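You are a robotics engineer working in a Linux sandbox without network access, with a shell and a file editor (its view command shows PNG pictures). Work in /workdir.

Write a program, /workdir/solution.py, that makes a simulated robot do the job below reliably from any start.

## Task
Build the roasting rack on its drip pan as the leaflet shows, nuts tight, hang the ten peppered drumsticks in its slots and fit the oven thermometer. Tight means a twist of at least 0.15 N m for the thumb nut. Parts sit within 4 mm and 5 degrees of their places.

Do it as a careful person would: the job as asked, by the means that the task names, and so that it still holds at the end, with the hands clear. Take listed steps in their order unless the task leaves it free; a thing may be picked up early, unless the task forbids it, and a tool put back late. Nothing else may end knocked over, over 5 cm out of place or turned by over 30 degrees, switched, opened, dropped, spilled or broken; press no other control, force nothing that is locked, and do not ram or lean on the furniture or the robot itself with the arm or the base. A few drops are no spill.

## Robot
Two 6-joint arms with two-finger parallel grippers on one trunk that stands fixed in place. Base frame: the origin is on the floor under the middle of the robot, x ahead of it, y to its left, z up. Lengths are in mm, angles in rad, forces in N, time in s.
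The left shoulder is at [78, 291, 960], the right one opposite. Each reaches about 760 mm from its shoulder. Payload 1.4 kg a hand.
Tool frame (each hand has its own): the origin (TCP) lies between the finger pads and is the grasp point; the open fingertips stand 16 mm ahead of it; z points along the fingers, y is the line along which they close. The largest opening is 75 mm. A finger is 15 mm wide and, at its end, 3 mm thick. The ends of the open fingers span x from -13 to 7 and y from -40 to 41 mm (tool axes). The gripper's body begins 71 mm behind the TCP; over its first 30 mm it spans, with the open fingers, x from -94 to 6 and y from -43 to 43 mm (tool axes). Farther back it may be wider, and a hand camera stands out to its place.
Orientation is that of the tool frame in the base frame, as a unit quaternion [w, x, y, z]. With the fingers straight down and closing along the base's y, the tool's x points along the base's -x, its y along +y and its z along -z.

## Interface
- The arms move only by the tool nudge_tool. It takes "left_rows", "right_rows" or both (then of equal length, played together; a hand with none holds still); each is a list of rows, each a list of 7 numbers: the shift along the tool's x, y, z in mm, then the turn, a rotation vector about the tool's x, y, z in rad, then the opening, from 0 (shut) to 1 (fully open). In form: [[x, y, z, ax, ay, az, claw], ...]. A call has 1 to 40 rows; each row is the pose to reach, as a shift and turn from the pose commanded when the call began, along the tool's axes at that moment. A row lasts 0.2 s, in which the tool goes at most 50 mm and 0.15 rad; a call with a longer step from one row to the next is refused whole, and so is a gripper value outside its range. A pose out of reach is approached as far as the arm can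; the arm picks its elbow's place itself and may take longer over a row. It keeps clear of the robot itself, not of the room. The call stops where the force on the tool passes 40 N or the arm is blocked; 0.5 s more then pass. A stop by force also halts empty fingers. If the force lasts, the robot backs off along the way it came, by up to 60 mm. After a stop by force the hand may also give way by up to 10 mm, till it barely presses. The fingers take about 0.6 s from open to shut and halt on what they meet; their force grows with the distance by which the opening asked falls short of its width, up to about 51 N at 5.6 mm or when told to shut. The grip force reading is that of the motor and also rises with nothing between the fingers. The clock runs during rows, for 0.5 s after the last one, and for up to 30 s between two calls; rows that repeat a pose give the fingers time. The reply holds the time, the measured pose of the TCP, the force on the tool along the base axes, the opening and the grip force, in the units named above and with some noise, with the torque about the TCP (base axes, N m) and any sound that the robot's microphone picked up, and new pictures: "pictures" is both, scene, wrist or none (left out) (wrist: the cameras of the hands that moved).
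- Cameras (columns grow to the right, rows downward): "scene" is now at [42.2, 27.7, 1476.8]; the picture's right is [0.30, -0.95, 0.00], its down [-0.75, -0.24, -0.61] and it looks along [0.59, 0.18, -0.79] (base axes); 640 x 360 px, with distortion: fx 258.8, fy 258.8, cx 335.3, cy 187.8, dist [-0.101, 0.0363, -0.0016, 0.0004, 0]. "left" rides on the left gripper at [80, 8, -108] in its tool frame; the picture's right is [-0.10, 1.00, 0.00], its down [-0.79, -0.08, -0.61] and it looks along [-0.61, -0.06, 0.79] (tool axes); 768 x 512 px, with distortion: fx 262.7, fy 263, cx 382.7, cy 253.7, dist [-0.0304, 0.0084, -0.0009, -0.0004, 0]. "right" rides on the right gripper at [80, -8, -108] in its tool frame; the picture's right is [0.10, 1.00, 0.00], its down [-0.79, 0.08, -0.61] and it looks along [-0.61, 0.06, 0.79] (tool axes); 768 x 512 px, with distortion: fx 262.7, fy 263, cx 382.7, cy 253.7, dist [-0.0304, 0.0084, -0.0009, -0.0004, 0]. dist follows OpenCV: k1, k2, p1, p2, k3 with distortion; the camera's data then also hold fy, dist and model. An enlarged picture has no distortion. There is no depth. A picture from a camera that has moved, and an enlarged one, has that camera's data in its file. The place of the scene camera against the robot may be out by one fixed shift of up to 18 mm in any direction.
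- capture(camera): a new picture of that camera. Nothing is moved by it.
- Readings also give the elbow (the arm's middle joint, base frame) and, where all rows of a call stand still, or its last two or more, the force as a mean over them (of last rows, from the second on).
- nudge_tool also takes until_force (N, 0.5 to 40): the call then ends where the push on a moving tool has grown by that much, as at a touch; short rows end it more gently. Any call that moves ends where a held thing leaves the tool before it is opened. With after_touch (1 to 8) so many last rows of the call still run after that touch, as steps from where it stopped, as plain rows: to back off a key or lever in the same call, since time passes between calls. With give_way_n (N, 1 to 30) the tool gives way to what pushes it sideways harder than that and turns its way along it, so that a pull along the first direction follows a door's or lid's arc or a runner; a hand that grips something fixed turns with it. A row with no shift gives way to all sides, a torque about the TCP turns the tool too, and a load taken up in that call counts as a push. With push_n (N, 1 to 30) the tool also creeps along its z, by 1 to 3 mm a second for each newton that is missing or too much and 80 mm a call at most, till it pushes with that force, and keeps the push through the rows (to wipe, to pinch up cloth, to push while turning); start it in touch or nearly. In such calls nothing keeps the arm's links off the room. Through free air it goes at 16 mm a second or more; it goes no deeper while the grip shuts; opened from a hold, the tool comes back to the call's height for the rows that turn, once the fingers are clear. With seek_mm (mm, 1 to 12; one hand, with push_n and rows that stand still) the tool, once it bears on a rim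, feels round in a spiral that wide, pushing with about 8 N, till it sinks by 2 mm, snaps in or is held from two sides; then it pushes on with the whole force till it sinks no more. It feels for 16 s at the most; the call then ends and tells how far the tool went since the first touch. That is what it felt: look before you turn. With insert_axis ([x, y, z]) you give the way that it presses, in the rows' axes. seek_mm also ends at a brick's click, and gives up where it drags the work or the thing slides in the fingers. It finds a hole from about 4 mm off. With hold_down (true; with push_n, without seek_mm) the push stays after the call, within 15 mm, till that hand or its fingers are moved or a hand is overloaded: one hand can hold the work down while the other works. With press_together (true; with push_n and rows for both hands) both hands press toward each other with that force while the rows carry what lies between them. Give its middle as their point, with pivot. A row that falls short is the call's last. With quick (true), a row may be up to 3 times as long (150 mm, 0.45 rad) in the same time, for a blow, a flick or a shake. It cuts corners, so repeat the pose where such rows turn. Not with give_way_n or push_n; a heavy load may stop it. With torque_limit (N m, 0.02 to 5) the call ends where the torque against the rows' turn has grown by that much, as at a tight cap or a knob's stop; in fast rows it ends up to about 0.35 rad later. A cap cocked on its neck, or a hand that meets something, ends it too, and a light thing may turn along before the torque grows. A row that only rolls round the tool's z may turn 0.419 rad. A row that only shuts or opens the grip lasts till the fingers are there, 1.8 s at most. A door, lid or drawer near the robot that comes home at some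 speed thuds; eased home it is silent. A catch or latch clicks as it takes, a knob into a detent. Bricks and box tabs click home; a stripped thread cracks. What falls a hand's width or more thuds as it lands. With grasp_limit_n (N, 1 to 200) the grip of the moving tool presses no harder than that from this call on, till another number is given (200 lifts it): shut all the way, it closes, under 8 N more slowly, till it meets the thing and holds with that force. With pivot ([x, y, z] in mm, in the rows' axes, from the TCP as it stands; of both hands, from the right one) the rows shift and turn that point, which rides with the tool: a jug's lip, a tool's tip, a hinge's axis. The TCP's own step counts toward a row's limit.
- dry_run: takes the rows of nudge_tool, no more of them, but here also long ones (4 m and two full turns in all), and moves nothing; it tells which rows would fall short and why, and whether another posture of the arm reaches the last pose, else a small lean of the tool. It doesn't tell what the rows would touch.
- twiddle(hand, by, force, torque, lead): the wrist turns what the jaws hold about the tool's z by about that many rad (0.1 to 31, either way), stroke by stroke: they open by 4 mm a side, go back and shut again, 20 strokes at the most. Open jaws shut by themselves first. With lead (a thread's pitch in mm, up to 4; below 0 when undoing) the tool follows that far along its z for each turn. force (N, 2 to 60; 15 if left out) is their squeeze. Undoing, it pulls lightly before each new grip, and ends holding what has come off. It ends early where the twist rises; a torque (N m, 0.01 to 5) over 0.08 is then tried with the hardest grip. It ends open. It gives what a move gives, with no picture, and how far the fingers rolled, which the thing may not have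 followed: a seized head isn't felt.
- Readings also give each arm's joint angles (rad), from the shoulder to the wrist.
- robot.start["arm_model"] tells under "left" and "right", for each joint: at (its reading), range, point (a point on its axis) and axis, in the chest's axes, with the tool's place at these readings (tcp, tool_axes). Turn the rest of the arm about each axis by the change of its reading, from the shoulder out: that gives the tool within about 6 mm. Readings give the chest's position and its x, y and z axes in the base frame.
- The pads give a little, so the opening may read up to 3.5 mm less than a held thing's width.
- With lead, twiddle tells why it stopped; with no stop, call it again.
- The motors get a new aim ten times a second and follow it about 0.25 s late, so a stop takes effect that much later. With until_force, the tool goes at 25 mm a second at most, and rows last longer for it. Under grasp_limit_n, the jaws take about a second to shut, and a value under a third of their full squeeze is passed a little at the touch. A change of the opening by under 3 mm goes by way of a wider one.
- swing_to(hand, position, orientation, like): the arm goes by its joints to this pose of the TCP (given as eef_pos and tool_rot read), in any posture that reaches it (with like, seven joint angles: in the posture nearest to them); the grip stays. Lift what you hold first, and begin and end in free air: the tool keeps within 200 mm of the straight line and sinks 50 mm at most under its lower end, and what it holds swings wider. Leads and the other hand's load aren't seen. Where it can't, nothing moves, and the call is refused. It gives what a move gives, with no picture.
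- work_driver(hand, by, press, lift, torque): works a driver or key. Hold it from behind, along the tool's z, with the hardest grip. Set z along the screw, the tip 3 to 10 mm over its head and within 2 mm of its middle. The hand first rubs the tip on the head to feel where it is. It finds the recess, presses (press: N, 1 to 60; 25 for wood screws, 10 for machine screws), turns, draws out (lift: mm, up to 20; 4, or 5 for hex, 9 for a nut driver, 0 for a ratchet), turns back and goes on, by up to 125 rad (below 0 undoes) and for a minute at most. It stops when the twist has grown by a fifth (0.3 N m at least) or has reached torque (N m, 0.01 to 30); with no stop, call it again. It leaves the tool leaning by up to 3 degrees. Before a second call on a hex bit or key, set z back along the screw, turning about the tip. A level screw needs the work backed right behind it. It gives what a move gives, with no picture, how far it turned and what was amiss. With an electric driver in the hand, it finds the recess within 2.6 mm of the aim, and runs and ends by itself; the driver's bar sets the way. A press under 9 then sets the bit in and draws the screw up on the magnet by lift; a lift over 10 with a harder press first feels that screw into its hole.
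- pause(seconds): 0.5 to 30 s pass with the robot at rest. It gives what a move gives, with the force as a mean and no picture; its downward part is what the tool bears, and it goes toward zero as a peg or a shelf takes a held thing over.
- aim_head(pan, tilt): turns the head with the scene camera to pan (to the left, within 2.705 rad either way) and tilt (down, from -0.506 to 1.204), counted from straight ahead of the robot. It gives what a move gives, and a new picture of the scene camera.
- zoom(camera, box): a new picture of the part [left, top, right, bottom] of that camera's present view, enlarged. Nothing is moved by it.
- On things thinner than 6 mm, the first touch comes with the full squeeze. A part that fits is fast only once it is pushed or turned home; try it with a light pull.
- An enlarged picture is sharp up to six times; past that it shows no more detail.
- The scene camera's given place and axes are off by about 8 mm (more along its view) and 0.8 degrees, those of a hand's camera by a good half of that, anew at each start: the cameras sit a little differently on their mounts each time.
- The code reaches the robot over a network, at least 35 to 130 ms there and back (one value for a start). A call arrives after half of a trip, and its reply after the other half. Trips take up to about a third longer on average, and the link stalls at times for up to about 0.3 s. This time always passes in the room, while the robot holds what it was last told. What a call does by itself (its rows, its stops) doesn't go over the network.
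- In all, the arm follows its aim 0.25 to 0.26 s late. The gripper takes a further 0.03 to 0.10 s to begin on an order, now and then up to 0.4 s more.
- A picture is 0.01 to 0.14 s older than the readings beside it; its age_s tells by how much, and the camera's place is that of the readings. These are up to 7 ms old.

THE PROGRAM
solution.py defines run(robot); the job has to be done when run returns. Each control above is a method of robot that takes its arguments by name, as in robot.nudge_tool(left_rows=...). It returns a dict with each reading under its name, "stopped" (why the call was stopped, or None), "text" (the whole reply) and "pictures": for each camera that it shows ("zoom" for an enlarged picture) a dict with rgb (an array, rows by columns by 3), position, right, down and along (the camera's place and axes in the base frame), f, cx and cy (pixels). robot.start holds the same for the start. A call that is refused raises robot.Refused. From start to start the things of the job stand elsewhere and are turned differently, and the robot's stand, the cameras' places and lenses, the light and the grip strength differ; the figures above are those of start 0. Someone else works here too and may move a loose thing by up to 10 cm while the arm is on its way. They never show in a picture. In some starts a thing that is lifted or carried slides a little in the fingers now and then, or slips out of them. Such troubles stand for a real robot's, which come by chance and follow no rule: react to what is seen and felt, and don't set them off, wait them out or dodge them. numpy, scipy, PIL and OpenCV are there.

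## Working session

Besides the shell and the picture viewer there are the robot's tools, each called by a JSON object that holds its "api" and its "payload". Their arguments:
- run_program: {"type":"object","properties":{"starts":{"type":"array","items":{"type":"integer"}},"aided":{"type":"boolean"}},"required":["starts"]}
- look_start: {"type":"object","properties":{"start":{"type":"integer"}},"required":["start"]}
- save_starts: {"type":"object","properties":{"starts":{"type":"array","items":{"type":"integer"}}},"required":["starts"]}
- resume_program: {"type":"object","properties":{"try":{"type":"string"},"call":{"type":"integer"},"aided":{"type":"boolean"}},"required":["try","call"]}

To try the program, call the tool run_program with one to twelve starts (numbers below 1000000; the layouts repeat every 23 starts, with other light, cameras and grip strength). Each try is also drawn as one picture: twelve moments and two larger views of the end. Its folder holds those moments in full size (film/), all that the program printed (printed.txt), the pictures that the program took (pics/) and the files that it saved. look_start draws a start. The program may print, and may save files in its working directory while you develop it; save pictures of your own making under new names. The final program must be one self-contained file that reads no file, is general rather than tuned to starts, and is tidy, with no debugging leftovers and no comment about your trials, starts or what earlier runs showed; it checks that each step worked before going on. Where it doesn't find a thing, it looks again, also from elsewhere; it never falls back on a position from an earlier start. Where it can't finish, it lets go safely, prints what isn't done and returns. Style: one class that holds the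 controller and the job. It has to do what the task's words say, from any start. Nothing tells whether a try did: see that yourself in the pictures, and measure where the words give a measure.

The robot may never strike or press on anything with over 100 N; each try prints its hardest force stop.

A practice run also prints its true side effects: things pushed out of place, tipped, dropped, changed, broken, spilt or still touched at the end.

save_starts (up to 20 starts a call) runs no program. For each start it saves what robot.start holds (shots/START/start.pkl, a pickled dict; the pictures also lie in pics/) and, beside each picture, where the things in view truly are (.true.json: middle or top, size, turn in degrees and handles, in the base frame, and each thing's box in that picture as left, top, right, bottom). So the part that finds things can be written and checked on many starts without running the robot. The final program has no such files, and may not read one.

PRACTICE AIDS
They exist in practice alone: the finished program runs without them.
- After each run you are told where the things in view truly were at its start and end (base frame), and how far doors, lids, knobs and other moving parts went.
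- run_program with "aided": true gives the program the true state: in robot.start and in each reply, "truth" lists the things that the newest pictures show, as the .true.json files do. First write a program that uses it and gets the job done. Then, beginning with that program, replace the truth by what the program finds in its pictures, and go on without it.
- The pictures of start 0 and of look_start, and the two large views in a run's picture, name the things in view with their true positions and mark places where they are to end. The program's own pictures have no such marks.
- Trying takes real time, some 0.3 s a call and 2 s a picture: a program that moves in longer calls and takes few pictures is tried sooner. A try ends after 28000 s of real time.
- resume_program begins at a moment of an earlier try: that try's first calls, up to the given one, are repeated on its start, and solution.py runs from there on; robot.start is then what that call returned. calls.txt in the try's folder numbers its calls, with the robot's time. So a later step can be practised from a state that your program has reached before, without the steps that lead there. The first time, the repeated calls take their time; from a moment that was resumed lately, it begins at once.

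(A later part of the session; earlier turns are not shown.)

```bash
cut -d']' -f2- /workdir/runs/009_start1/log.txt
```

```text
 dith   cmd [  0.0   0.0   0.0   0.0   0.0   0.0] at [ -2.1   0.2  -2.4  -2.0  12.0   4.0] F [ -2.8   0.1  -1.8] T [  4.0  -1.0  -1.0]
 same   cmd [  0.0   0.0   0.0   0.0   0.0   0.0] at [ -2.0   0.2  -2.3  -2.0  12.0   4.0] F [ -2.6  -0.0  -2.0] T [  1.0   0.0   4.0]
 same   cmd [  0.0   0.0   0.0   0.0   0.0   0.0] at [ -1.9   0.2  -2.2  -2.0  12.0   4.0] F [ -2.5  -0.1  -1.7] T [  2.0  -2.0   1.0]
 same   cmd [  0.0   0.0   0.0   0.0   0.0   0.0] at [ -1.9   0.2  -2.2  -2.0  10.0   4.0] F [ -2.4   0.0  -1.6] T [  1.0   1.0  -1.0]
 tiny   cmd [  0.0   0.0   0.0   0.0   0.0   0.0] at [ -1.8   0.2  -2.1  -2.0  10.0   4.0] F [ -2.6  -0.2  -1.5] T [  4.0   1.0   1.0]
 tiny   cmd [  0.0   0.0   0.0   0.0   0.0   0.0] at [ -1.9   0.0  -1.9  -2.0  10.0   4.0] F [ -2.2   0.0  -1.6] T [  6.0  -1.0  -2.0]
 tiny   cmd [  0.0   0.0   0.0   0.0   0.0   0.0] at [ -1.8  -0.1  -2.0  -2.0  10.0   4.0] F [  1.7   0.1   0.8] T [  0.0  -1.0   0.0]
 tiny   cmd [  0.0   0.0   0.0   0.0   0.0   0.0] at [ -1.8  -0.1  -1.9  -2.0   8.0   4.0] F [  1.0  -0.1   0.3] T [  0.0   7.0  -2.0]
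 tiny   cmd [  0.0   0.0   0.0   0.0   0.0   0.0] at [ -1.8  -0.1  -1.9  -2.0   8.0   4.0] F [  1.0  -0.1   0.2] T [  1.0   3.0   5.0]
 tiny   cmd [  0.0   0.0   0.1   0.0   0.0   0.0] at [ -1.8  -0.1  -1.9  -2.0   8.0   4.0] F [  1.1   0.0   0.2] T [ -3.0   1.0  -1.0]
 y      cmd [  0.0   0.2   0.0   0.0   0.0   0.0] at [ -1.8  -0.1  -1.9  -2.0   8.0   4.0] F [  1.2  -0.1   0.2] T [  1.0   4.0  -1.0]
 y      cmd [  0.0   0.5   0.0   0.0   0.0   0.0] at [ -1.7  -0.1  -1.9  -2.0   8.0   4.0] F [ -1.9  -0.1  -1.3] T [  1.0   3.0  -3.0]
 y      cmd [  0.0   0.8   0.0   0.0   0.0   0.0] at [ -1.7   0.4  -1.8  -2.0   8.0   4.0] F [ -1.7  -0.2  -1.3] T [  3.0   2.0   1.0]
 y      cmd [  0.0   1.0   0.0   0.0   0.0   0.0] at [ -1.6   0.2  -1.6  -2.0   8.0   4.0] F [ -3.6  -0.3  -2.5] T [ -1.0  -2.0   0.0]
 y      cmd [  0.0   1.2   0.0   0.0   0.0   0.0] at [ -1.5   0.2  -1.5  -2.0   8.0   4.0] F [ -3.4  -0.3  -2.1] T [  1.0  -3.0  -5.0]
 y      cmd [  0.0   1.5   0.0   0.0   0.0   0.0] at [ -1.4   0.4  -1.5  -2.0   8.0   4.0] F [ -0.7  -0.2  -0.8] T [ -2.0   1.0   1.0]
 y      cmd [  0.0   1.8   0.0   0.0   0.0   0.0] at [ -1.4   0.4  -1.5  -2.0   8.0   4.0] F [ -0.7  -0.1  -0.5] T [  2.0  -1.0   2.0]
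 y      cmd [  0.0   2.0   0.0   0.0   0.0   0.0] at [ -1.4   0.4  -1.5  -2.0   8.0   4.0] F [ -0.8  -0.2  -0.8] T [ -1.0   4.0   0.0]
 y      cmd [  0.0   2.2   0.0   0.0   0.0   0.0] at [ -1.1   0.6  -1.4  -2.0   8.0   4.0] F [ -0.6  -0.1  -0.6] T [  2.0   1.0   3.0]
 y      cmd [  0.0   2.5   0.0   0.0   0.0   0.0] at [ -1.1   0.9  -1.4  -2.0   8.0   4.0] F [ -0.0  -0.2  -0.8] T [  0.0   1.0   0.0]
 y0     cmd [  0.0   0.0   0.0   0.0   0.0   0.0] at [ -1.1  -0.1  -1.7  -2.0   8.0   4.0] F [ -2.3   0.4  -1.7] T [ -1.0   2.0  -5.0]
 y0     cmd [  0.0   0.0   0.0   0.0   0.0   0.0] at [ -1.1  -0.1  -1.6  -2.0   8.0   4.0] F [ -2.3   0.1  -1.6] T [ -1.0  -1.0  -5.0]
 y0     cmd [  0.0   0.0   0.0   0.0   0.0   0.0] at [ -1.0  -0.1  -1.6  -2.0   8.0   4.0] F [ -2.3  -0.0  -1.8] T [ -1.0   0.0  -3.0]
 rz     cmd [  0.0   0.0   0.0  -0.0  -0.0   1.0] at [ -1.0  -0.1  -1.5  -2.0   8.0   4.0] F [ -1.9   0.1  -1.2] T [ -2.0   3.0   0.0]
 rz     cmd [  0.0   0.0   0.0  -0.0  -0.0   2.0] at [ -0.9  -0.1  -1.4  -2.0   8.0   4.0] F [ -2.1   0.3  -1.4] T [ -2.0   0.0  -4.0]
 rz     cmd [  0.0   0.0   0.0  -0.0  -0.0   3.0] at [ -0.8  -0.1  -1.4  -2.0   6.0   4.0] F [ -1.8  -0.0  -1.3] T [  1.0  -1.0  -2.0]
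 rz     cmd [  0.0   0.0   0.0  -0.0  -0.0   4.0] at [ -0.8  -0.1  -1.3  -2.0   6.0   4.0] F [ -2.0   0.1  -1.3] T [  1.0  -3.0   2.0]
 rz     cmd [  0.0   0.0   0.0  -0.0  -0.0   5.0] at [ -0.7  -0.1  -1.3  -2.0   6.0   4.0] F [ -1.8   0.3  -1.3] T [  2.0  -2.0   0.0]
 rz     cmd [  0.0   0.0   0.0  -0.0  -0.0   6.0] at [ -0.7  -0.1  -1.2  -2.0   6.0   4.0] F [ -1.9  -0.2  -1.5] T [  0.0  -1.0  -3.0]
 rz     cmd [  0.0   0.0   0.0  -0.0  -0.0   7.0] at [ -0.7   0.0  -0.9  -2.0   6.0   4.0] F [ -1.8   0.1  -1.0] T [  0.0  -2.0   1.0]
 rz     cmd [  0.0   0.0   0.0  -0.0  -0.0   8.0] at [ -0.7   0.0  -0.8  -2.0   6.0   4.0] F [ -1.7   0.1  -1.3] T [  0.0  -7.0  -2.0]
 rz     cmd [  0.0   0.0   0.0  -0.0  -0.0   9.0] at [ -0.6   0.0  -0.8  -2.0   6.0   8.0] F [ -0.9   0.3  -0.4] T [  2.0  -2.0  -4.0]
 rz     cmd [  0.0   0.0   0.0  -0.0  -0.0  10.0] at [ -0.6   0.0  -0.8  -2.0   6.0   8.0] F [ -0.8   0.0  -0.5] T [  1.0  -4.0  -3.0]
 rz     cmd [  0.0   0.0   0.0  -0.0  -0.0  11.0] at [ -0.5  -0.2  -0.9  -2.0   6.0   8.0] F [ -3.8   0.1  -2.3] T [ -1.0  -2.0  -1.0]
 rz     cmd [  0.0   0.0   0.0  -0.0  -0.0  12.0] at [ -0.5  -0.2  -0.9  -2.0   6.0   8.0] F [ -3.4  -0.1  -2.0] T [  3.0  -2.0  -8.0]
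 many   cmd [  0.0   0.0   0.0   0.0   0.0   0.0] at [ -0.4  -0.4  -0.9  -2.0   4.0   8.0] F [ -0.7  -0.2  -0.2] T [ -2.0  -4.0   1.0]
 many   cmd [  0.0   0.0   0.0   0.0   0.0   0.0] at [ -0.3  -0.4  -0.8  -2.0   4.0   8.0] F [ -0.7   0.1  -0.1] T [ -1.0   2.0  -5.0]
 big    cmd [  0.0   0.0   0.0   0.0   0.0   0.0] at [  0.2  -0.5   1.8  -2.0   0.0   6.0] F [  3.3   0.1   2.4] T [ -1.0   4.0  -1.0]
 big    cmd [  0.0   0.0   0.0   0.0   0.0   0.0] at [  0.3   0.1   3.1  -2.0   0.0   6.0] F [  2.6  -0.3   2.1] T [ -3.0   2.0  -1.0]
 big    cmd [  0.0   0.0   0.0   0.0   0.0   0.0] at [  0.4  -0.4   2.3  -2.0  -2.0   6.0] F [  2.8   0.2   2.1] T [ -3.0   6.0   0.0]
 big    cmd [  0.0   0.0   0.0   0.0   0.0   0.0] at [ -0.3  -0.1   0.7  -2.0   4.0   6.0] F [  2.4   0.1   1.9] T [ -3.0   4.0   0.0]
 big    cmd [  0.0   0.0   0.0   0.0   0.0   0.0] at [  0.8  -0.1   3.0  -2.0  -4.0   6.0] F [  2.7   0.2   2.2] T [  1.0   6.0  -2.0]
```

```bash
cd /workdir; ls; wc -l src/* dev/*.py; cat src/a_geo.py
```

```text
dev
pics
runs
shots
solution.py
src
start0
  227 src/a_geo.py
  208 src/b_vis.py
  229 src/c_arm.py
  165 src/d_look.py
   18 src/e_setup.py
   44 dev/ba.py
   66 dev/ctl.py
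   65 dev/dbg.py
   17 dev/e1.py
   26 dev/e2.py
   45 dev/e3.py
   28 dev/kin.py
   49 dev/lib.py
   35 dev/load.py
   63 dev/loc0.py
    5 dev/logv.py
    8 dev/mk.py
   13 dev/mont.py
   26 dev/t1.py
   21 dev/t10.py
   21 dev/t11.py
   14 dev/t12.py
   22 dev/t13.py
   25 dev/t14.py
   19 dev/t2.py
   14 dev/t3.py
   13 dev/t4.py
   22 dev/t5.py
   25 dev/t6.py
   18 dev/t7.py
   31 dev/t8.py
    7 dev/t9.py
   97 dev/vis0.py
   51 dev/x1.py
   18 dev/x2.py
 1755 total
"""Builds the drumstick roaster: legs, plate, thumb nuts, drumsticks and thermometer.

All places are kept in the site frame: its origin lies on the floor under the middle of the drip
pan, x runs along the pan away from the robot and z points up. Lengths are in mm, angles in rad.
Every hand picture is matched to the edges of the kit, which keeps a model of each arm's errors
up to date; moves are planned through that model against boxes that stand for the things around.
"""
from types import SimpleNamespace as Record

import cv2
import numpy as np
from scipy.sparse.csgraph import dijkstra
from scipy.spatial.transform import Rotation

DEG = np.pi / 180
UP = np.array([0., 0., 1.])
HANDS = ("left", "right")

# The arm: six joints, mirrored so that both arms share one set of equations.
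MIRROR = {"left": -1, "right": 1}
SHOULDER = {"left": np.array([60., 300., 960.]), "right": np.array([60., -300., 960.])}
JOINT_AXES = (2, 1, 1, 1, 0, 2)
JOINT_OFFSETS = np.array([[0, 0, 0], [20, 0, 0], [0, 0, 264], [-60, 0, 245], [0, 0, 74], [0, 0, 0.]])
TOOL_OFFSET = np.array([44, 0, 166.3])
FOREARM, FOREARM_BEND = np.hypot(60, 245), np.arctan2(60, 245)
JOINT_LOW = np.array([-2.583, -1.535, FOREARM_BEND + 0.2, -1.535, -1.535, -2.059])
JOINT_HIGH = np.array([2.583, 2.059, 3.054, 1.535, 1.535, 2.059])
LINK_MASSES = ((1, 1.47, (0, 0, 132)), (2, 0.98, (-30, 0, 122)), (3, 0.47, (0, 0, 37)),
               (4, 0.4, (0, 0, 20)), (5, 0.5, (5, 0, 85)))
FULL_OPENING = 75.0

# The arm's errors, as (usual value, spread). Per joint, in degrees: offset, sag per N m, slack
# that gravity takes up, slack behind the motor, and a part that changes from pose to pose.
# Then the shift of the shoulder, and the shift and turn of the camera on its mount.
ERROR_PRIOR = np.hstack([
    np.array([[0, -0.7, 0.7, 0.7, 0, 0], [1.0, 0.8, 0.8, 2.5, 1.5, 2.5]]) * DEG,
    np.array([[0, 0.07, -0.05, 0.5, 1, 0], [0, 0.02, 0.15, 0.3, 1.5, 0]]) * DEG,
    np.array([[0, 0, 0, 0.12, 0.15, 0.6], [0, 0, 0, 0.1, 0.25, 0.5]]) * DEG,
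    np.array([[-0.14, -0.07, -0.03, -0.03, -0.1, -0.07], [0.04, 0.04, 0.03, 0.03, 0.04, 0.04]]) * DEG,
    np.array([[0, 0, 0, 0, 0, 0], [0.07, 0.06, 0.08, 0.12, 0.15, 0.2]]) * DEG,
    [[0, 0, 0], [14, 12, 7]],
    [[0, 0, 0], [4, 4, 4]],
    np.array([[0, 0, 0], [0.5, 0.5, 0.5]]) * DEG])
PASSING, SHOULDER_SHIFT, MOUNT = slice(24, 30), slice(30, 33), slice(33, 39)

# Postures for measuring them: degrees aside from the pan, reach, height, and the lean, roll and tilt of the hand.
VIEWPOINTS = np.array([[0, 330, 1010, 5, 0, 0], [25, 380, 990, 12, 55, 0], [-5, 330, 990, 5, -50, 0],
                       [15, 470, 985, 40, 10, 0], [30, 330, 980, 0, 20, 25], [0, 400, 985, 20, -10, -20]])
HEAD = np.array([20., 0, 1480])

# The kit.
TABLE_TOP, MAT_TOP, PAN_RIM, SOCKET_TOP = 742.0, 749.5, 768.8, 779.1
MAT_HALF, PAN_HALF, PLATE_HALF = (170, 440), (166.5, 92.5), (158, 70)
CORNERS = np.array([[143., 45], [143, -45], [-143, 45], [-143, -45]])
LEG_HALF, LEG_LENGTH, STUD_LENGTH = 6.0, 150.0, 16.0
PLATE_THICKNESS, BOSS_RADIUS, BOSS_HEIGHT = 3.0, 12.0, 27.0
SLOTS = np.array([108., 54, 0, -54, -108])


def frame(origin=(0, 0, 0), axes=np.eye(3)):
    """Pose matrices from origins and axes, of which either may be a stack."""
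    origin, axes = np.asarray(origin, float), np.asarray(axes, float)
    pose = np.zeros(np.broadcast_shapes(origin.shape[:-1], axes.shape[:-2]) + (4, 4))
    pose[..., :3, :3], pose[..., :3, 3], pose[..., 3, 3] = axes, origin, 1
    return pose


def inverse(pose):
    return np.linalg.inv(pose)


def placed(pose, points):
    return np.asarray(points, float) @ np.swapaxes(pose[..., :3, :3], -1, -2) + pose[..., None, :3, 3]


def turn(vector):
    return Rotation.from_rotvec(np.array(vector, float)).as_matrix()


def turn_of(axes):
    return Rotation.from_matrix(axes).as_rotvec()


def spin(axis, angle):
    """Turns about the x, y or z axis."""
    i, j = (axis + 1) % 3, (axis + 2) % 3
    axes = np.zeros(np.shape(angle) + (3, 3))
    axes[..., axis, axis] = 1
    axes[..., i, i] = axes[..., j, j] = np.cos(angle)
    axes[..., j, i], axes[..., i, j] = np.sin(angle), -np.sin(angle)
    return axes


def shifted(pose, shift):
    return frame(pose[..., :3, 3] + shift, pose[..., :3, :3])


def nudged(pose, change):
    """The pose shifted, and turned about its own origin, along the outer axes."""
    return frame(pose[:3, 3] + change[:3], turn(change[3:6]) @ pose[:3, :3])


def difference(goal, pose):
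    return np.r_[goal[:3, 3] - pose[:3, 3], turn_of(goal[:3, :3] @ pose[:3, :3].T)]


def between(start, goal, count):
    change = difference(goal, start)
    return np.array([nudged(start, change * k / count) for k in range(1, count + 1)])


def pointing(heading, lean):
    """Tool axes with level jaws: the fingers point down, leant forward along the heading."""
    return spin(2, heading) @ spin(1, np.pi - np.asarray(lean))


def grid(*values):
    return [column.ravel() for column in np.meshgrid(*values, indexing="ij")]


def link_frames(joints):
    """The frames of the six links and the tool, from the shoulder."""
    frames, pose = [], np.eye(4)
    for k in range(6):
        pose = pose @ frame(JOINT_OFFSETS[k], spin(JOINT_AXES[k], joints[..., k]))
        frames.append(pose)
    return frames + [pose @ frame(TOOL_OFFSET)]


def joints_for(tool):
    """The joint angles for tool poses given from the shoulder; NaN where out of reach."""
    wrist = tool[..., :3, 3] - tool[..., :3, :3] @ TOOL_OFFSET
    swing = np.arctan2(wrist[..., 1], wrist[..., 0])
    axes = spin(2, -swing) @ tool[..., :3, :3]
    pitch = (np.arctan2(axes[..., 0, 2], axes[..., 2, 2]) + np.pi / 4) % (2 * np.pi) - np.pi / 4
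    out = np.hypot(wrist[..., 0], wrist[..., 1]) - 20 - 74 * np.sin(pitch)
    height = wrist[..., 2] - 74 * np.cos(pitch)
    cosine = (out ** 2 + height ** 2 - 264 ** 2 - FOREARM ** 2) / (2 * 264 * FOREARM)
    bend = np.arccos(np.where(np.abs(cosine) <= 1, cosine, np.nan))
    upper = np.arctan2(out, height) - np.arctan2(FOREARM * np.sin(bend), 264 + FOREARM * cosine)
    elbow = bend + FOREARM_BEND
    return np.stack([swing, upper, elbow, pitch - upper - elbow, -np.arcsin(np.clip(axes[..., 1, 2], -1, 1)),
                     np.arctan2(axes[..., 1, 0], axes[..., 1, 1])], -1)


def joint_margin(joints):
    return np.nan_to_num(np.minimum(joints - JOINT_LOW, JOINT_HIGH - joints).min(-1), nan=-1)


def gravity_torques(joints, load):
    frames = link_frames(joints)
    torques = np.zeros(joints.shape)
    for link, mass, centre in LINK_MASSES + ((6, load, (0, 0, 0)),):
        centre = placed(frames[link], [centre])[..., 0, :]
        for k in range(min(link, 5) + 1):
            moment = np.cross(centre - frames[k][..., :3, 3], -9.81e-3 * mass * UP)
            torques[..., k] += (moment * frames[k][..., :3, JOINT_AXES[k]]).sum(-1)
    return torques


def friction_play(torques):
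    """How far each joint trails its command while it moves."""
    return np.array([3, 4.5, 6, 8, 8, 7]) * 1e-3 + np.abs(torques) * np.array([0, 0.9, 0.9, 1.5, 0, 0]) * 1e-3


def balls_along(start, end, radius, count):
    return np.c_[np.linspace(start, end, count), np.full(count, radius)]


def gripper_balls(hand, opening):
    """Balls (x, y, z, radius) that fill the hand, in the tool frame."""
    balls = []
    for z, thickness, back, count in ((14, 3.4, -5, 3), (8, 4, -10, 3), (2, 5, -16, 4), (-5, 7, -22, 4),
                                      (-13, 9, -29, 4), (-22, 13, -37, 4), (-33, 18, -50, 4), (-52, 32, -92, 4)):
        radius = thickness / 2
        for y in (-opening / 2 - radius, opening / 2 + radius):
            balls.append(balls_along((6 - radius, y, z), (back + radius, y, z), radius, count))
    balls += [balls_along((-80, y, -84), (-8, y, -84), 17, 4) for y in (-30, 0, 30)]
    balls += [balls_along((-44, 0, -112), (-44, 0, -166), 32, 3), balls_along((-4, 0, -120), (64, 0, -120), 9, 6),
              [[85, -8 * MIRROR[hand], -116, 17]]]
    return np.vstack(balls)


ARM_BALLS = ((2, balls_along((-55, 0, 30), (-60, 0, 245), 42, 5)),
             (3, np.array([[0, 0, 37, 38], [-58, 0, 74, 40], [-20, 0, 74, 36]])))


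def box(pose, half, radius=0.0):
    """An obstacle: a box of these half sizes, swollen by a radius."""
    return inverse(pose), np.array(half, float), radius


def block(low, high):
    low, high = np.array(low, float), np.array(high, float)
    return box(frame((low + high) / 2), (high - low) / 2)


def rod(pose, start, end, radius):
    """An obstacle along the z axis of a pose."""
    return box(pose @ frame((0, 0, (start + end) / 2)), (0, 0, abs(end - start) / 2), radius)


def distances(points, boxes):
    """From each point to the nearest box."""
    nearest = np.full(points.shape[:-1], 1e3)
    flat = points.reshape(-1, 3)
    for into, half, radius in boxes:
        excess = np.abs(flat @ into[:3, :3].T + into[:3, 3]) - half
        outside = np.maximum(excess, 0)
        inside = np.minimum(np.maximum(np.maximum(excess[:, 0], excess[:, 1]), excess[:, 2]), 0)
        gap = np.sqrt(np.einsum("ij,ij->i", outside, outside)) + inside - radius
        nearest = np.minimum(nearest, gap.reshape(nearest.shape))
    return nearest


def in_sight(eye, points, boxes):
    """Which points no box hides from the eye."""
    seen = np.ones(len(points), bool)
    for into, half, radius in boxes:
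        start = placed(into, [eye])
        span = placed(into, points) - start + 1e-9
        reach = half + radius
        first, second = (-reach - start) / span, (reach - start) / span
        enter, leave = np.minimum(first, second).max(1), np.maximum(first, second).min(1)
        seen &= ~((enter < leave) & (leave > 0) & (enter < 1 - 4 / np.linalg.norm(span, axis=1)))
    return seen
```

```bash
cd /workdir; cat src/b_vis.py
```

```text
# Edges are arrays of rows (x, y, z, and the edge's direction there).

def line_edges(start, end, count):
    start, end = np.array(start, float), np.array(end, float)
    along = (np.arange(count)[:, None] + 0.5) / count
    return np.hstack([start + (end - start) * along, np.tile((end - start) / np.linalg.norm(end - start), (count, 1))])


def polygon_edges(corners, z, step):
    corners = np.c_[corners, np.full(len(corners), z)]
    return np.vstack([line_edges(a, b, max(1, round(np.linalg.norm(b - a) / step)))
                      for a, b in zip(corners, np.roll(corners, -1, 0))])


def arc_edges(centre, radius, angles):
    outward = np.c_[np.cos(angles), np.sin(angles), np.zeros(len(angles))]
    return np.hstack([centre + radius * outward, np.cross(UP, outward)])


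def ring_edges(centre, radius, count):
    return arc_edges(centre, radius, np.arange(count) * 2 * np.pi / count)


def rectangle_edges(centre, half, step, rounding=0):
    """The anticlockwise outline of a level rectangle."""
    edges = []
    for k in range(4):
        a, b = half if k % 2 == 0 else half[::-1]
        side = [line_edges((a, rounding - b, 0), (a, b - rounding, 0), max(2, round(2 * (b - rounding) / step)))]
        if rounding:
            side.append(arc_edges((a - rounding, b - rounding, 0), rounding, np.array([15, 45, 75]) * DEG))
        edges.append(edges_at(frame(centre, spin(2, k * np.pi / 2)), np.vstack(side)))
    return np.vstack(edges)


def edges_at(pose, edges):
    return np.concatenate([placed(pose, edges[:, :3]), edges[:, 3:] @ np.swapaxes(pose[..., :3, :3], -1, -2)], -1)


def faces(eye, edges):
    """For an anticlockwise level outline: where the wall under it faces the eye."""
    return ((eye - edges[:, :3]) * np.cross(edges[:, 3:], UP)).sum(1) > 0


def plate_outline(step):
    """The plate's top face, with its middle at the origin."""
    side = [(-158, -70)]
    for x in SLOTS[::-1]:
        side += [(x - 13.5, -70), (x - 9, -62), (x - 9, -34), (x + 9, -34), (x + 9, -62), (x + 13.5, -70)]
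    side = np.array(side + [(158, -70)])
    return polygon_edges(np.vstack([side, -side]), 0, step)


def camera_pose(picture):
    axes = np.array([picture["right"], picture["down"], picture["along"]], float).T
    return frame(picture["position"], Rotation.from_matrix(axes).as_matrix())


def make_view(picture, pose):
    """An undistorted picture with its camera."""
    image, focal = np.ascontiguousarray(picture["rgb"]), picture["f"]
    centre = np.array([picture["cx"], picture["cy"]], float)
    if picture.get("dist") is not None:
        ideal = np.array([[focal, 0, centre[0]], [0, focal, centre[1]], [0, 0, 1]])
        lens = ideal.copy()
        lens[1, 1] = picture.get("fy", focal)
        image = cv2.undistort(image, lens, np.array(picture["dist"], float), None, ideal)
    return Record(image=image, soft=cv2.GaussianBlur(image.astype(np.float32), (0, 0), 0.8), focal=focal,
                  centre=centre, pose=pose, scale=max(1, focal / 263) ** 0.7, mask=None)


def project(view, points):
    local = (points - view.pose[:3, 3]) @ view.pose[:3, :3]
    return view.centre + view.focal * local[..., :2] / np.maximum(local[..., 2:], 1e-3)


def rays(view, pixels):
    flat = (np.asarray(pixels, float) - view.centre) / view.focal
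    return np.concatenate([flat, np.ones(flat.shape[:-1] + (1,))], -1) @ view.pose[:3, :3].T


def on_level(view, pixels, z):
    """Where the rays of these pixels meet the height z."""
    ray = rays(view, pixels)
    return view.pose[:3, 3] + ray * (z - view.pose[2, 3]) / ray[..., 2:]


def sample(image, pixels):
    flat = np.clip(pixels, -9, 9999).reshape(-1, 2).astype(np.float32)
    rows = np.resize(flat, (len(flat) // 1000 + 1, 1000, 2))
    values = cv2.remap(image, rows, None, cv2.INTER_LINEAR, borderMode=cv2.BORDER_REPLICATE)
    return values.reshape((-1,) + image.shape[2:])[:len(flat)].reshape(pixels.shape[:-1] + image.shape[2:])


def in_view(view, pixels, border=3):
    height, width = view.image.shape[:2]
    inside = ((pixels > border) & (pixels < np.array([width, height]) - 1 - border)).all(-1)
    return inside if view.mask is None else inside & (sample(view.mask, pixels) == 0)


def project_edges(view, edges):
    """The pixels of edges, and unit normals that point to their right as seen in the picture."""
    pixels = project(view, edges[..., :3])
    along = project(view, edges[..., :3] + 0.3 * edges[..., 3:]) - pixels
    along /= np.linalg.norm(along, axis=-1, keepdims=True) + 1e-9
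    return pixels, np.stack([-along[..., 1], along[..., 0]], -1)


def thinned(view, edges):
    """The edges in view, without those that crowd together in the picture."""
    pixels = project(view, edges[:, :3])
    first = np.unique(pixels // 5, axis=0, return_index=True)[1]
    return edges[first[in_view(Record(image=view.image, mask=None), pixels[first], -40)]]


def match_edges(view, edges, reach):
    """For each edge, the strongest step in colour within reach of it."""
    reach = np.ceil(reach * view.scale)
    pixels, normals = project_edges(view, edges)
    seen = in_view(view, pixels, reach + 2)
    offsets = np.arange(-reach - 1, reach + 1.01, 0.5)
    across = pixels[:, None] + offsets[:, None] * normals[:, None]
    profile = sum(sample(view.soft, across + k * normals[:, None, ::-1] * [1, -1]) for k in (-1.5, 0, 1.5)) / 3
    steps, offsets = np.linalg.norm(profile[:, 2:] - profile[:, :-2], axis=2), offsets[1:-1]
    best = np.clip(np.argmax(steps * np.exp(-0.5 * (offsets / reach) ** 2), 1), 1, len(offsets) - 2)
    before, peak, after = (steps[np.arange(len(best)), best + k] for k in (-1, 0, 1))
    offset = offsets[best] + 0.5 * np.clip(0.5 * (before - after) / np.minimum(before - 2 * peak + after, -1e-6), -1, 1)
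    return pixels + normals * offset[:, None], normals, seen, seen & (peak > 4) & (np.abs(offset) < reach - 0.5)


def fit_edges(views, shape, spread, reaches=(6, 3, 2), start=None):
    """Finds the parameters at which shape(parameters, view) lies on the edges in the views.

    The spread is that of the parameters about zero, as deviations or as a covariance."""
    spread = np.asarray(spread, float)
    covariance = spread if spread.ndim == 2 else np.diag(spread ** 2)
    prior, probes = np.linalg.inv(covariance), np.diag(np.sqrt(np.diag(covariance)) * 1e-3)
    values = np.zeros(len(prior)) if start is None else np.array(start, float)
    for reach in reaches:
        matches = [match_edges(view, shape(values, view), reach) for view in views]

        def misses(at):
            return np.concatenate([((project(view, shape(at, view)[:, :3]) - pixels) * normals).sum(1)[found] / view.scale
                                   for view, (pixels, normals, _, found) in zip(views, matches)])

        miss = misses(values)
        slopes = np.array([(misses(values + probe) - miss) / probe.sum() for probe in probes]).T
        step = np.zeros(len(values))
        for width in np.geomspace(reach / 2, max(0.3, reach / 6), 6):
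            weights = 1 / (1 + ((miss + slopes @ step) / width) ** 2) / (0.1 + len(miss) / 200)
            information = slopes.T @ (slopes * weights[:, None])
            step = -np.linalg.solve(information + prior, slopes.T @ (weights * miss) + prior @ values)
        values = values + step
    hits = int((np.abs(miss + slopes @ step) < 0.7).sum())
    return Record(values=values, covariance=np.linalg.inv(information + prior), hits=hits,
                  share=hits / max(1, sum(match[2].sum() for match in matches)))


def redness(view):
    colour = view.soft + 6
    return (colour[..., 0] - colour[..., 1]) / (colour[..., 0] + colour[..., 1])


def red_border_scores(view, edges, blur):
    """For stacks of edges: how well each stack has the red mat to its left and none to its right."""
    red = cv2.GaussianBlur(np.clip(redness(view), 0.05, 0.28), (0, 0), blur)
    slope = np.dstack(np.gradient(red)[::-1]) * blur
    scores = []
    for part in np.array_split(edges, len(edges) // 2000 + 1):
        pixels, normals = project_edges(view, part)
        scores.append((np.clip(-(sample(slope, pixels) * normals).sum(-1), -0.015, 0.036) * in_view(view, pixels)).sum(-1))
    return np.concatenate(scores)


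def finger_edges(opening):
    """The outline of both fingers as the hand's camera sees it, in the tool frame."""
    edges = np.vstack([line_edges((6.3, 2.3, 15), (7, 7.4, -14.4), 10)[:-1], line_edges((7, 7.4, -14.4), (8.2, 23.5, -54.7), 12)[1:-3],
                       line_edges((7, 0.25, 14.8), (-5.6, -0.3, 16.2), 4), line_edges((-5.6, -0.3, 16.2), (-41, 1.2, -25), 14)[1:],
                       [[6.1, 1.8, 15.4, 0, 1, 0]]]) + [0, opening / 2, 0, 0, 0, 0]
    return np.vstack([edges, edges * [1, -1, 1, 1, -1, 1]])


def edge_scores(view, edges, blur, floor=8):
    """For stacks of edges: the share of each stack that lies along steps in colour."""
    down, across = np.gradient(view.soft, axis=(0, 1))
    strength = (down ** 2 + across ** 2).sum(2) + floor ** 2
    field = np.dstack([(across ** 2 - down ** 2).sum(2) / strength, 2 * (across * down).sum(2) / strength])
    field = cv2.GaussianBlur(field, (0, 0), blur)
    scores = []
    for part in np.array_split(edges, len(edges) // 2000 + 1):
        pixels, normals = project_edges(view, part)
        doubled = np.stack([normals[..., 0] ** 2 - normals[..., 1] ** 2, 2 * normals[..., 0] * normals[..., 1]], -1)
        scores.append(((sample(field, pixels) * doubled).sum(-1) * in_view(view, pixels)).mean(-1))
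    return np.concatenate(scores)


def leg_edges(pose, eye):
    """The edges of a leg whose foot is at this pose that show from the eye."""
    eye = placed(inverse(pose), [eye])[0]
    corners = np.array([[1, 1], [-1, 1], [-1, -1], [1, -1]]) * LEG_HALF
    edges = [line_edges((*corner, 22), (*corner, LEG_LENGTH), 14) for corner in corners
             if ((eye[:2] - corner) * corner > 0).any()]
    side = 2.9 * np.cross(UP, eye) / np.linalg.norm(eye[:2])
    edges += [line_edges(k * side + UP * (LEG_LENGTH + 6), k * side + UP * (LEG_LENGTH + 15), 3) for k in (-1, 1)]
    edges.append(rectangle_edges((0, 0, LEG_LENGTH), (LEG_HALF, LEG_HALF), 4))
    return edges_at(pose, np.vstack(edges))
```

```bash
cd /workdir; cat src/c_arm.py
```

```text
class Trouble(Exception):
    """A step that did not work."""


class RackBuilder:
    def __init__(self, robot):
        self.robot = robot
        self.random = np.random.default_rng(1)
        self.site = np.eye(4)
        self.head_error = np.eye(4)
        self.obstacles = {}
        self.plate = None
        self.legs = {}
        self.arms = {hand: Record(errors=ERROR_PRIOR[0].copy(), covariance=np.diag(ERROR_PRIOR[1] ** 2),
                                  opening=FULL_OPENING, load=0.0, held=np.zeros((0, 4)), direction=np.zeros(6),
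                                  trim=np.zeros((2, 6)), seen_at=None, in_step=True) for hand in HANDS}
        self.note(robot.start)
        for hand, arm in self.arms.items():
            arm.command = arm.read
            arm.mount = inverse(arm.read) @ camera_pose(robot.start["pictures"][hand])

    # The arms' readings, and where the arms truly are

    def call(self, control, **arguments):
        return self.note(getattr(self.robot, control)(**arguments))

    def note(self, reply):
        for hand, arm in self.arms.items():
            if hand + "_eef_pos" in reply:
                axes = Rotation.from_quat(np.roll(reply[hand + "_tool_rot"], -1)).as_matrix()
                arm.read = frame(reply[hand + "_eef_pos"], axes)
                arm.width = reply[hand + "_gripper_width"]
                arm.force, arm.torque = np.array(reply[hand + "_ft_force"]), np.array(reply[hand + "_wrist_torque"])
        return reply

    def motor_joints(self, hand):
        return joints_for(shifted(self.arms[hand].read, -SHOULDER[hand]))

    def lead(self, hand):
        """How far each joint's command is ahead of the joint."""
        return joints_for(shifted(self.arms[hand].command, -SHOULDER[hand])) - self.motor_joints(hand)

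    def joint_errors(self, hand, joints, lead, errors=None):
        errors = self.arms[hand].errors if errors is None else errors
        offset, sag, slack, lag, passing = errors[:30].reshape(5, 6)
        torques = gravity_torques(joints, self.arms[hand].load)
        return offset + passing + sag * torques + slack * np.tanh(torques / 0.1) + lag * np.tanh(lead / 0.003)

    def joints(self, hand, errors=None):
        joints = self.motor_joints(hand)
        return joints + self.joint_errors(hand, joints, self.lead(hand), errors)

    def shoulder(self, hand, errors=None):
        errors = self.arms[hand].errors if errors is None else errors
        return inverse(self.site) @ frame(SHOULDER[hand] + errors[SHOULDER_SHIFT])

    def tool(self, hand, errors=None):
        return self.shoulder(hand, errors) @ link_frames(self.joints(hand, errors))[-1]

    def camera(self, hand, errors=None):
        errors = self.arms[hand].errors if errors is None else errors
        return self.tool(hand, errors) @ nudged(self.arms[hand].mount, errors[MOUNT])

    def solve(self, hand, poses):
        return joints_for(inverse(self.shoulder(hand)) @ poses)

    def margin(self, hand, joints):
        return np.minimum(joint_margin(joints), joint_margin(joints - self.arms[hand].errors[:6]))

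    # Planning

    def boxes(self, skip=()):
        return [part for name, parts in self.obstacles.items() if name not in skip for part in parts]

    def clearance(self, hand, joints, opening=None, skip=(), held=None):
        """For each set of joint angles: the least gap between the arm, with its load, and the things."""
        arm = self.arms[hand]
        opening = max(arm.opening, arm.width) if opening is None else opening
        groups = ARM_BALLS + ((6, gripper_balls(hand, opening)), (6, arm.held if held is None else held))
        frames, shoulder = link_frames(joints), self.shoulder(hand)
        centres = np.concatenate([placed(shoulder @ frames[link], balls[:, :3]) for link, balls in groups], -2)
        return (distances(centres, self.boxes(skip)) - np.concatenate([balls[:, 3] for _, balls in groups])).min(-1)

    def room(self, hand, poses, margin=0.07, **options):
        """For each stack of tool poses: its least clearance, or -1000 where a pose is out of reach."""
        joints = self.solve(hand, poses)
        reached = (self.margin(hand, joints) > margin).all(-1)
        room = np.full(reached.shape, -1e3)
        if reached.any():
            room[reached] = self.clearance(hand, joints[reached], **options).min(-1)
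        return room

    def route(self, hand, goal):
        """Corner points, as joint angles, of a free way to the goal."""
        lever = np.array([450, 450, 400, 250, 170, 110])
        ends = np.array([self.joints(hand), goal])
        tightness = self.clearance(hand, ends) - 1.5

        def free(joints):
            away = np.linalg.norm((joints[:, None] - ends) * lever, axis=2)
            return self.clearance(hand, joints) > np.minimum(16, (tightness + 0.06 * away).min(1))

        def passable(a, b):
            return free(np.linspace(a, b, int(np.linalg.norm((b - a) * lever) / 18) + 3)).all()

        if passable(*ends):
            return ends
        scatter = self.random.normal(size=(400, 6)) * self.random.choice([40, 80, 160], (400, 1)) / lever
        nodes = ends[0] + (ends[1] - ends[0]) * np.clip(self.random.uniform(-0.4, 1.4, (400, 1)), 0, 1) + scatter
        nodes = nodes[self.margin(hand, nodes) > 0.07]
        nodes = np.vstack([ends, nodes[free(nodes)]])
        lengths = np.linalg.norm((nodes[:, None] - nodes) * lever, axis=2) + 40
        checked = set()
        for _ in range(400):
            previous = dijkstra(lengths, indices=1, return_predecessors=True)[1]
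            way = [0]
            while way[-1] > 1 or len(way) == 1:
                way.append(previous[way[-1]])
            if way[-1] != 1:
                break
            for a, b in zip(way, way[1:]):
                if (a, b) not in checked and not passable(nodes[a], nodes[b]):
                    lengths[a, b] = lengths[b, a] = np.inf
                    break
                checked.add((a, b))
            else:
                return nodes[way]
        raise Trouble("no free way for the %s arm" % hand)

    # Moving

    def send(self, hand, commands, **options):
        """Plays commanded tool poses, given in the base frame."""
        arm = self.arms[hand]
        limit = np.array([48, 0.145]) * (3 if options.get("quick") else 1)
        poses = [arm.command]
        for pose in commands:
            step = np.linalg.norm(difference(pose, poses[-1]).reshape(2, 3), axis=1)
            poses.extend(between(poses[-1], pose, int((step / limit).max()) + 1))
        poses, reply = np.array(poses[1:]), None
        while len(poses):
            relative = inverse(arm.command) @ poses[:40]
            turns = turn_of(relative[:, :3, :3])
            count = np.argmax(np.r_[np.linalg.norm(turns, axis=1) > 2.8, True])
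            rows = np.c_[relative[:, :3, 3], turns, np.full(len(turns), arm.opening / FULL_OPENING)][:count]
            reply = self.call("nudge_tool", **{hand + "_rows": rows.tolist()}, **options)
            arm.command, poses = poses[count - 1], poses[count:]
            if reply["stopped"] or "short" in reply["text"]:
                arm.command, arm.in_step = arm.read, False
                break
        return reply

    def follow(self, hand, path, learn=True, **options):
        """Goes along true joint angles, leading each joint by its friction and its errors."""
        arm = self.arms[hand]
        start = last = self.joints(hand)
        directions = []
        for joints in path:
            moving = np.abs(joints - last) > 4e-4
            arm.direction, last = np.where(moving, np.sign(joints - last), arm.direction), np.where(moving, joints, last)
            directions.append(arm.direction)
        directions = np.array(directions)
        motors = path - self.joint_errors(hand, path - arm.errors[:6], directions)
        motors += directions * friction_play(gravity_torques(motors, arm.load))
        motors += np.where(directions > 0, arm.trim[1], arm.trim[0])
        reply = self.send(hand, shifted(link_frames(motors)[-1], SHOULDER[hand]), **options)
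        if learn and not reply["stopped"]:
            miss = np.clip(path[-1] - self.joints(hand), -0.02, 0.02) * (np.abs(path - start).max(0) > 4e-4)
            arm.trim[(arm.direction > 0).astype(int), np.arange(6)] += 0.9 * miss
            arm.trim = np.clip(arm.trim, -0.06, 0.06)
        return reply

    def get_in_step(self, hand):
        """After a stop the commanded pose is unknown; this sets it anew."""
        arm = self.arms[hand]
        joints, sign = self.motor_joints(hand), MIRROR[hand]
        like = [sign * joints[0], joints[1], 0, joints[2], joints[3], sign * joints[4] + np.pi / 2, sign * joints[5]]
        arm.command, arm.in_step = arm.read, True
        self.call("swing_to", hand=hand, position=arm.read[:3, 3].tolist(), like=[float(v) for v in like],
                  orientation=np.roll(Rotation.from_matrix(arm.read[:3, :3]).as_quat(), 1).tolist())

    def travel(self, hand, goal, pace=1.0):
        """Takes the tool to a pose, or the arm to joint angles, through free air."""
        goal = goal if goal.ndim == 1 else self.solve(hand, goal)
        if self.margin(hand, goal) < 0.02:
            raise Trouble("a pose is out of the %s arm's reach" % hand)
        if not self.arms[hand].in_step:
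            self.get_in_step(hand)
        corners, path = self.route(hand, goal), []
        for a, b in zip(corners, corners[1:]):
            tools = link_frames(np.linspace(a, b, 9))[-1]
            steps = np.array([np.linalg.norm(difference(*pair).reshape(2, 3), axis=1) for pair in zip(tools, tools[1:])])
            count = int(8 * (steps / [44, 0.13]).max() / pace) + 1
            shares = np.r_[0.4, np.arange(1, count) + 0.2, count, count + 0.4] / (count + 0.4)
            path.extend(a + (b - a) * shares[:, None])
        reply = self.follow(hand, np.array(path + path[-1:]))
        if reply["stopped"]:
            raise Trouble("the %s arm was stopped on its way: %s" % (hand, reply["stopped"]))

    def slide(self, hand, goal, step=12.0, learn=True, **options):
        """Takes the tool along a straight line."""
        start = self.tool(hand)
        length, angle = np.linalg.norm(difference(goal, start).reshape(2, 3), axis=1)
        path = self.solve(hand, between(start, goal, int(max(length, angle * 300) / step) + 1))
        if self.margin(hand, path)[-1] < 0 or np.isnan(path).any():
            raise Trouble("a line leaves the %s arm's reach" % hand)
        return self.follow(hand, np.vstack([path[0] + 0.7 * (self.joints(hand) - path[0]), path]), learn, **options)

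    def settle(self, hand, goal, tolerance=0.6, tips=((0, 0, 0),), tries=5):
        """Corrects the pose until these points of the tool are where the goal has them."""
        for attempt in range(tries + 1):
            miss = np.linalg.norm(placed(goal, tips) - placed(self.tool(hand), tips), axis=1).max()
            if miss < tolerance or attempt == tries:
                return miss
            self.slide(hand, goal)

    def set_jaws(self, hand, opening, force=None):
        """Opens the jaws to a width, or shuts them with a force; returns the width that they reach."""
        arm = self.arms[hand]
        arm.opening = float(np.clip(opening, 0, FULL_OPENING))
        self.send(hand, [arm.command], **({} if force is None else {"grasp_limit_n": force}))
        return arm.width

    def park(self, hand):
        resting = np.array([-MIRROR[hand] * 1.1, -0.1, 1.55, 1.1, 0, 0])
        if np.abs(self.joints(hand) - resting).max() > 0.15:
            self.travel(hand, resting)
```

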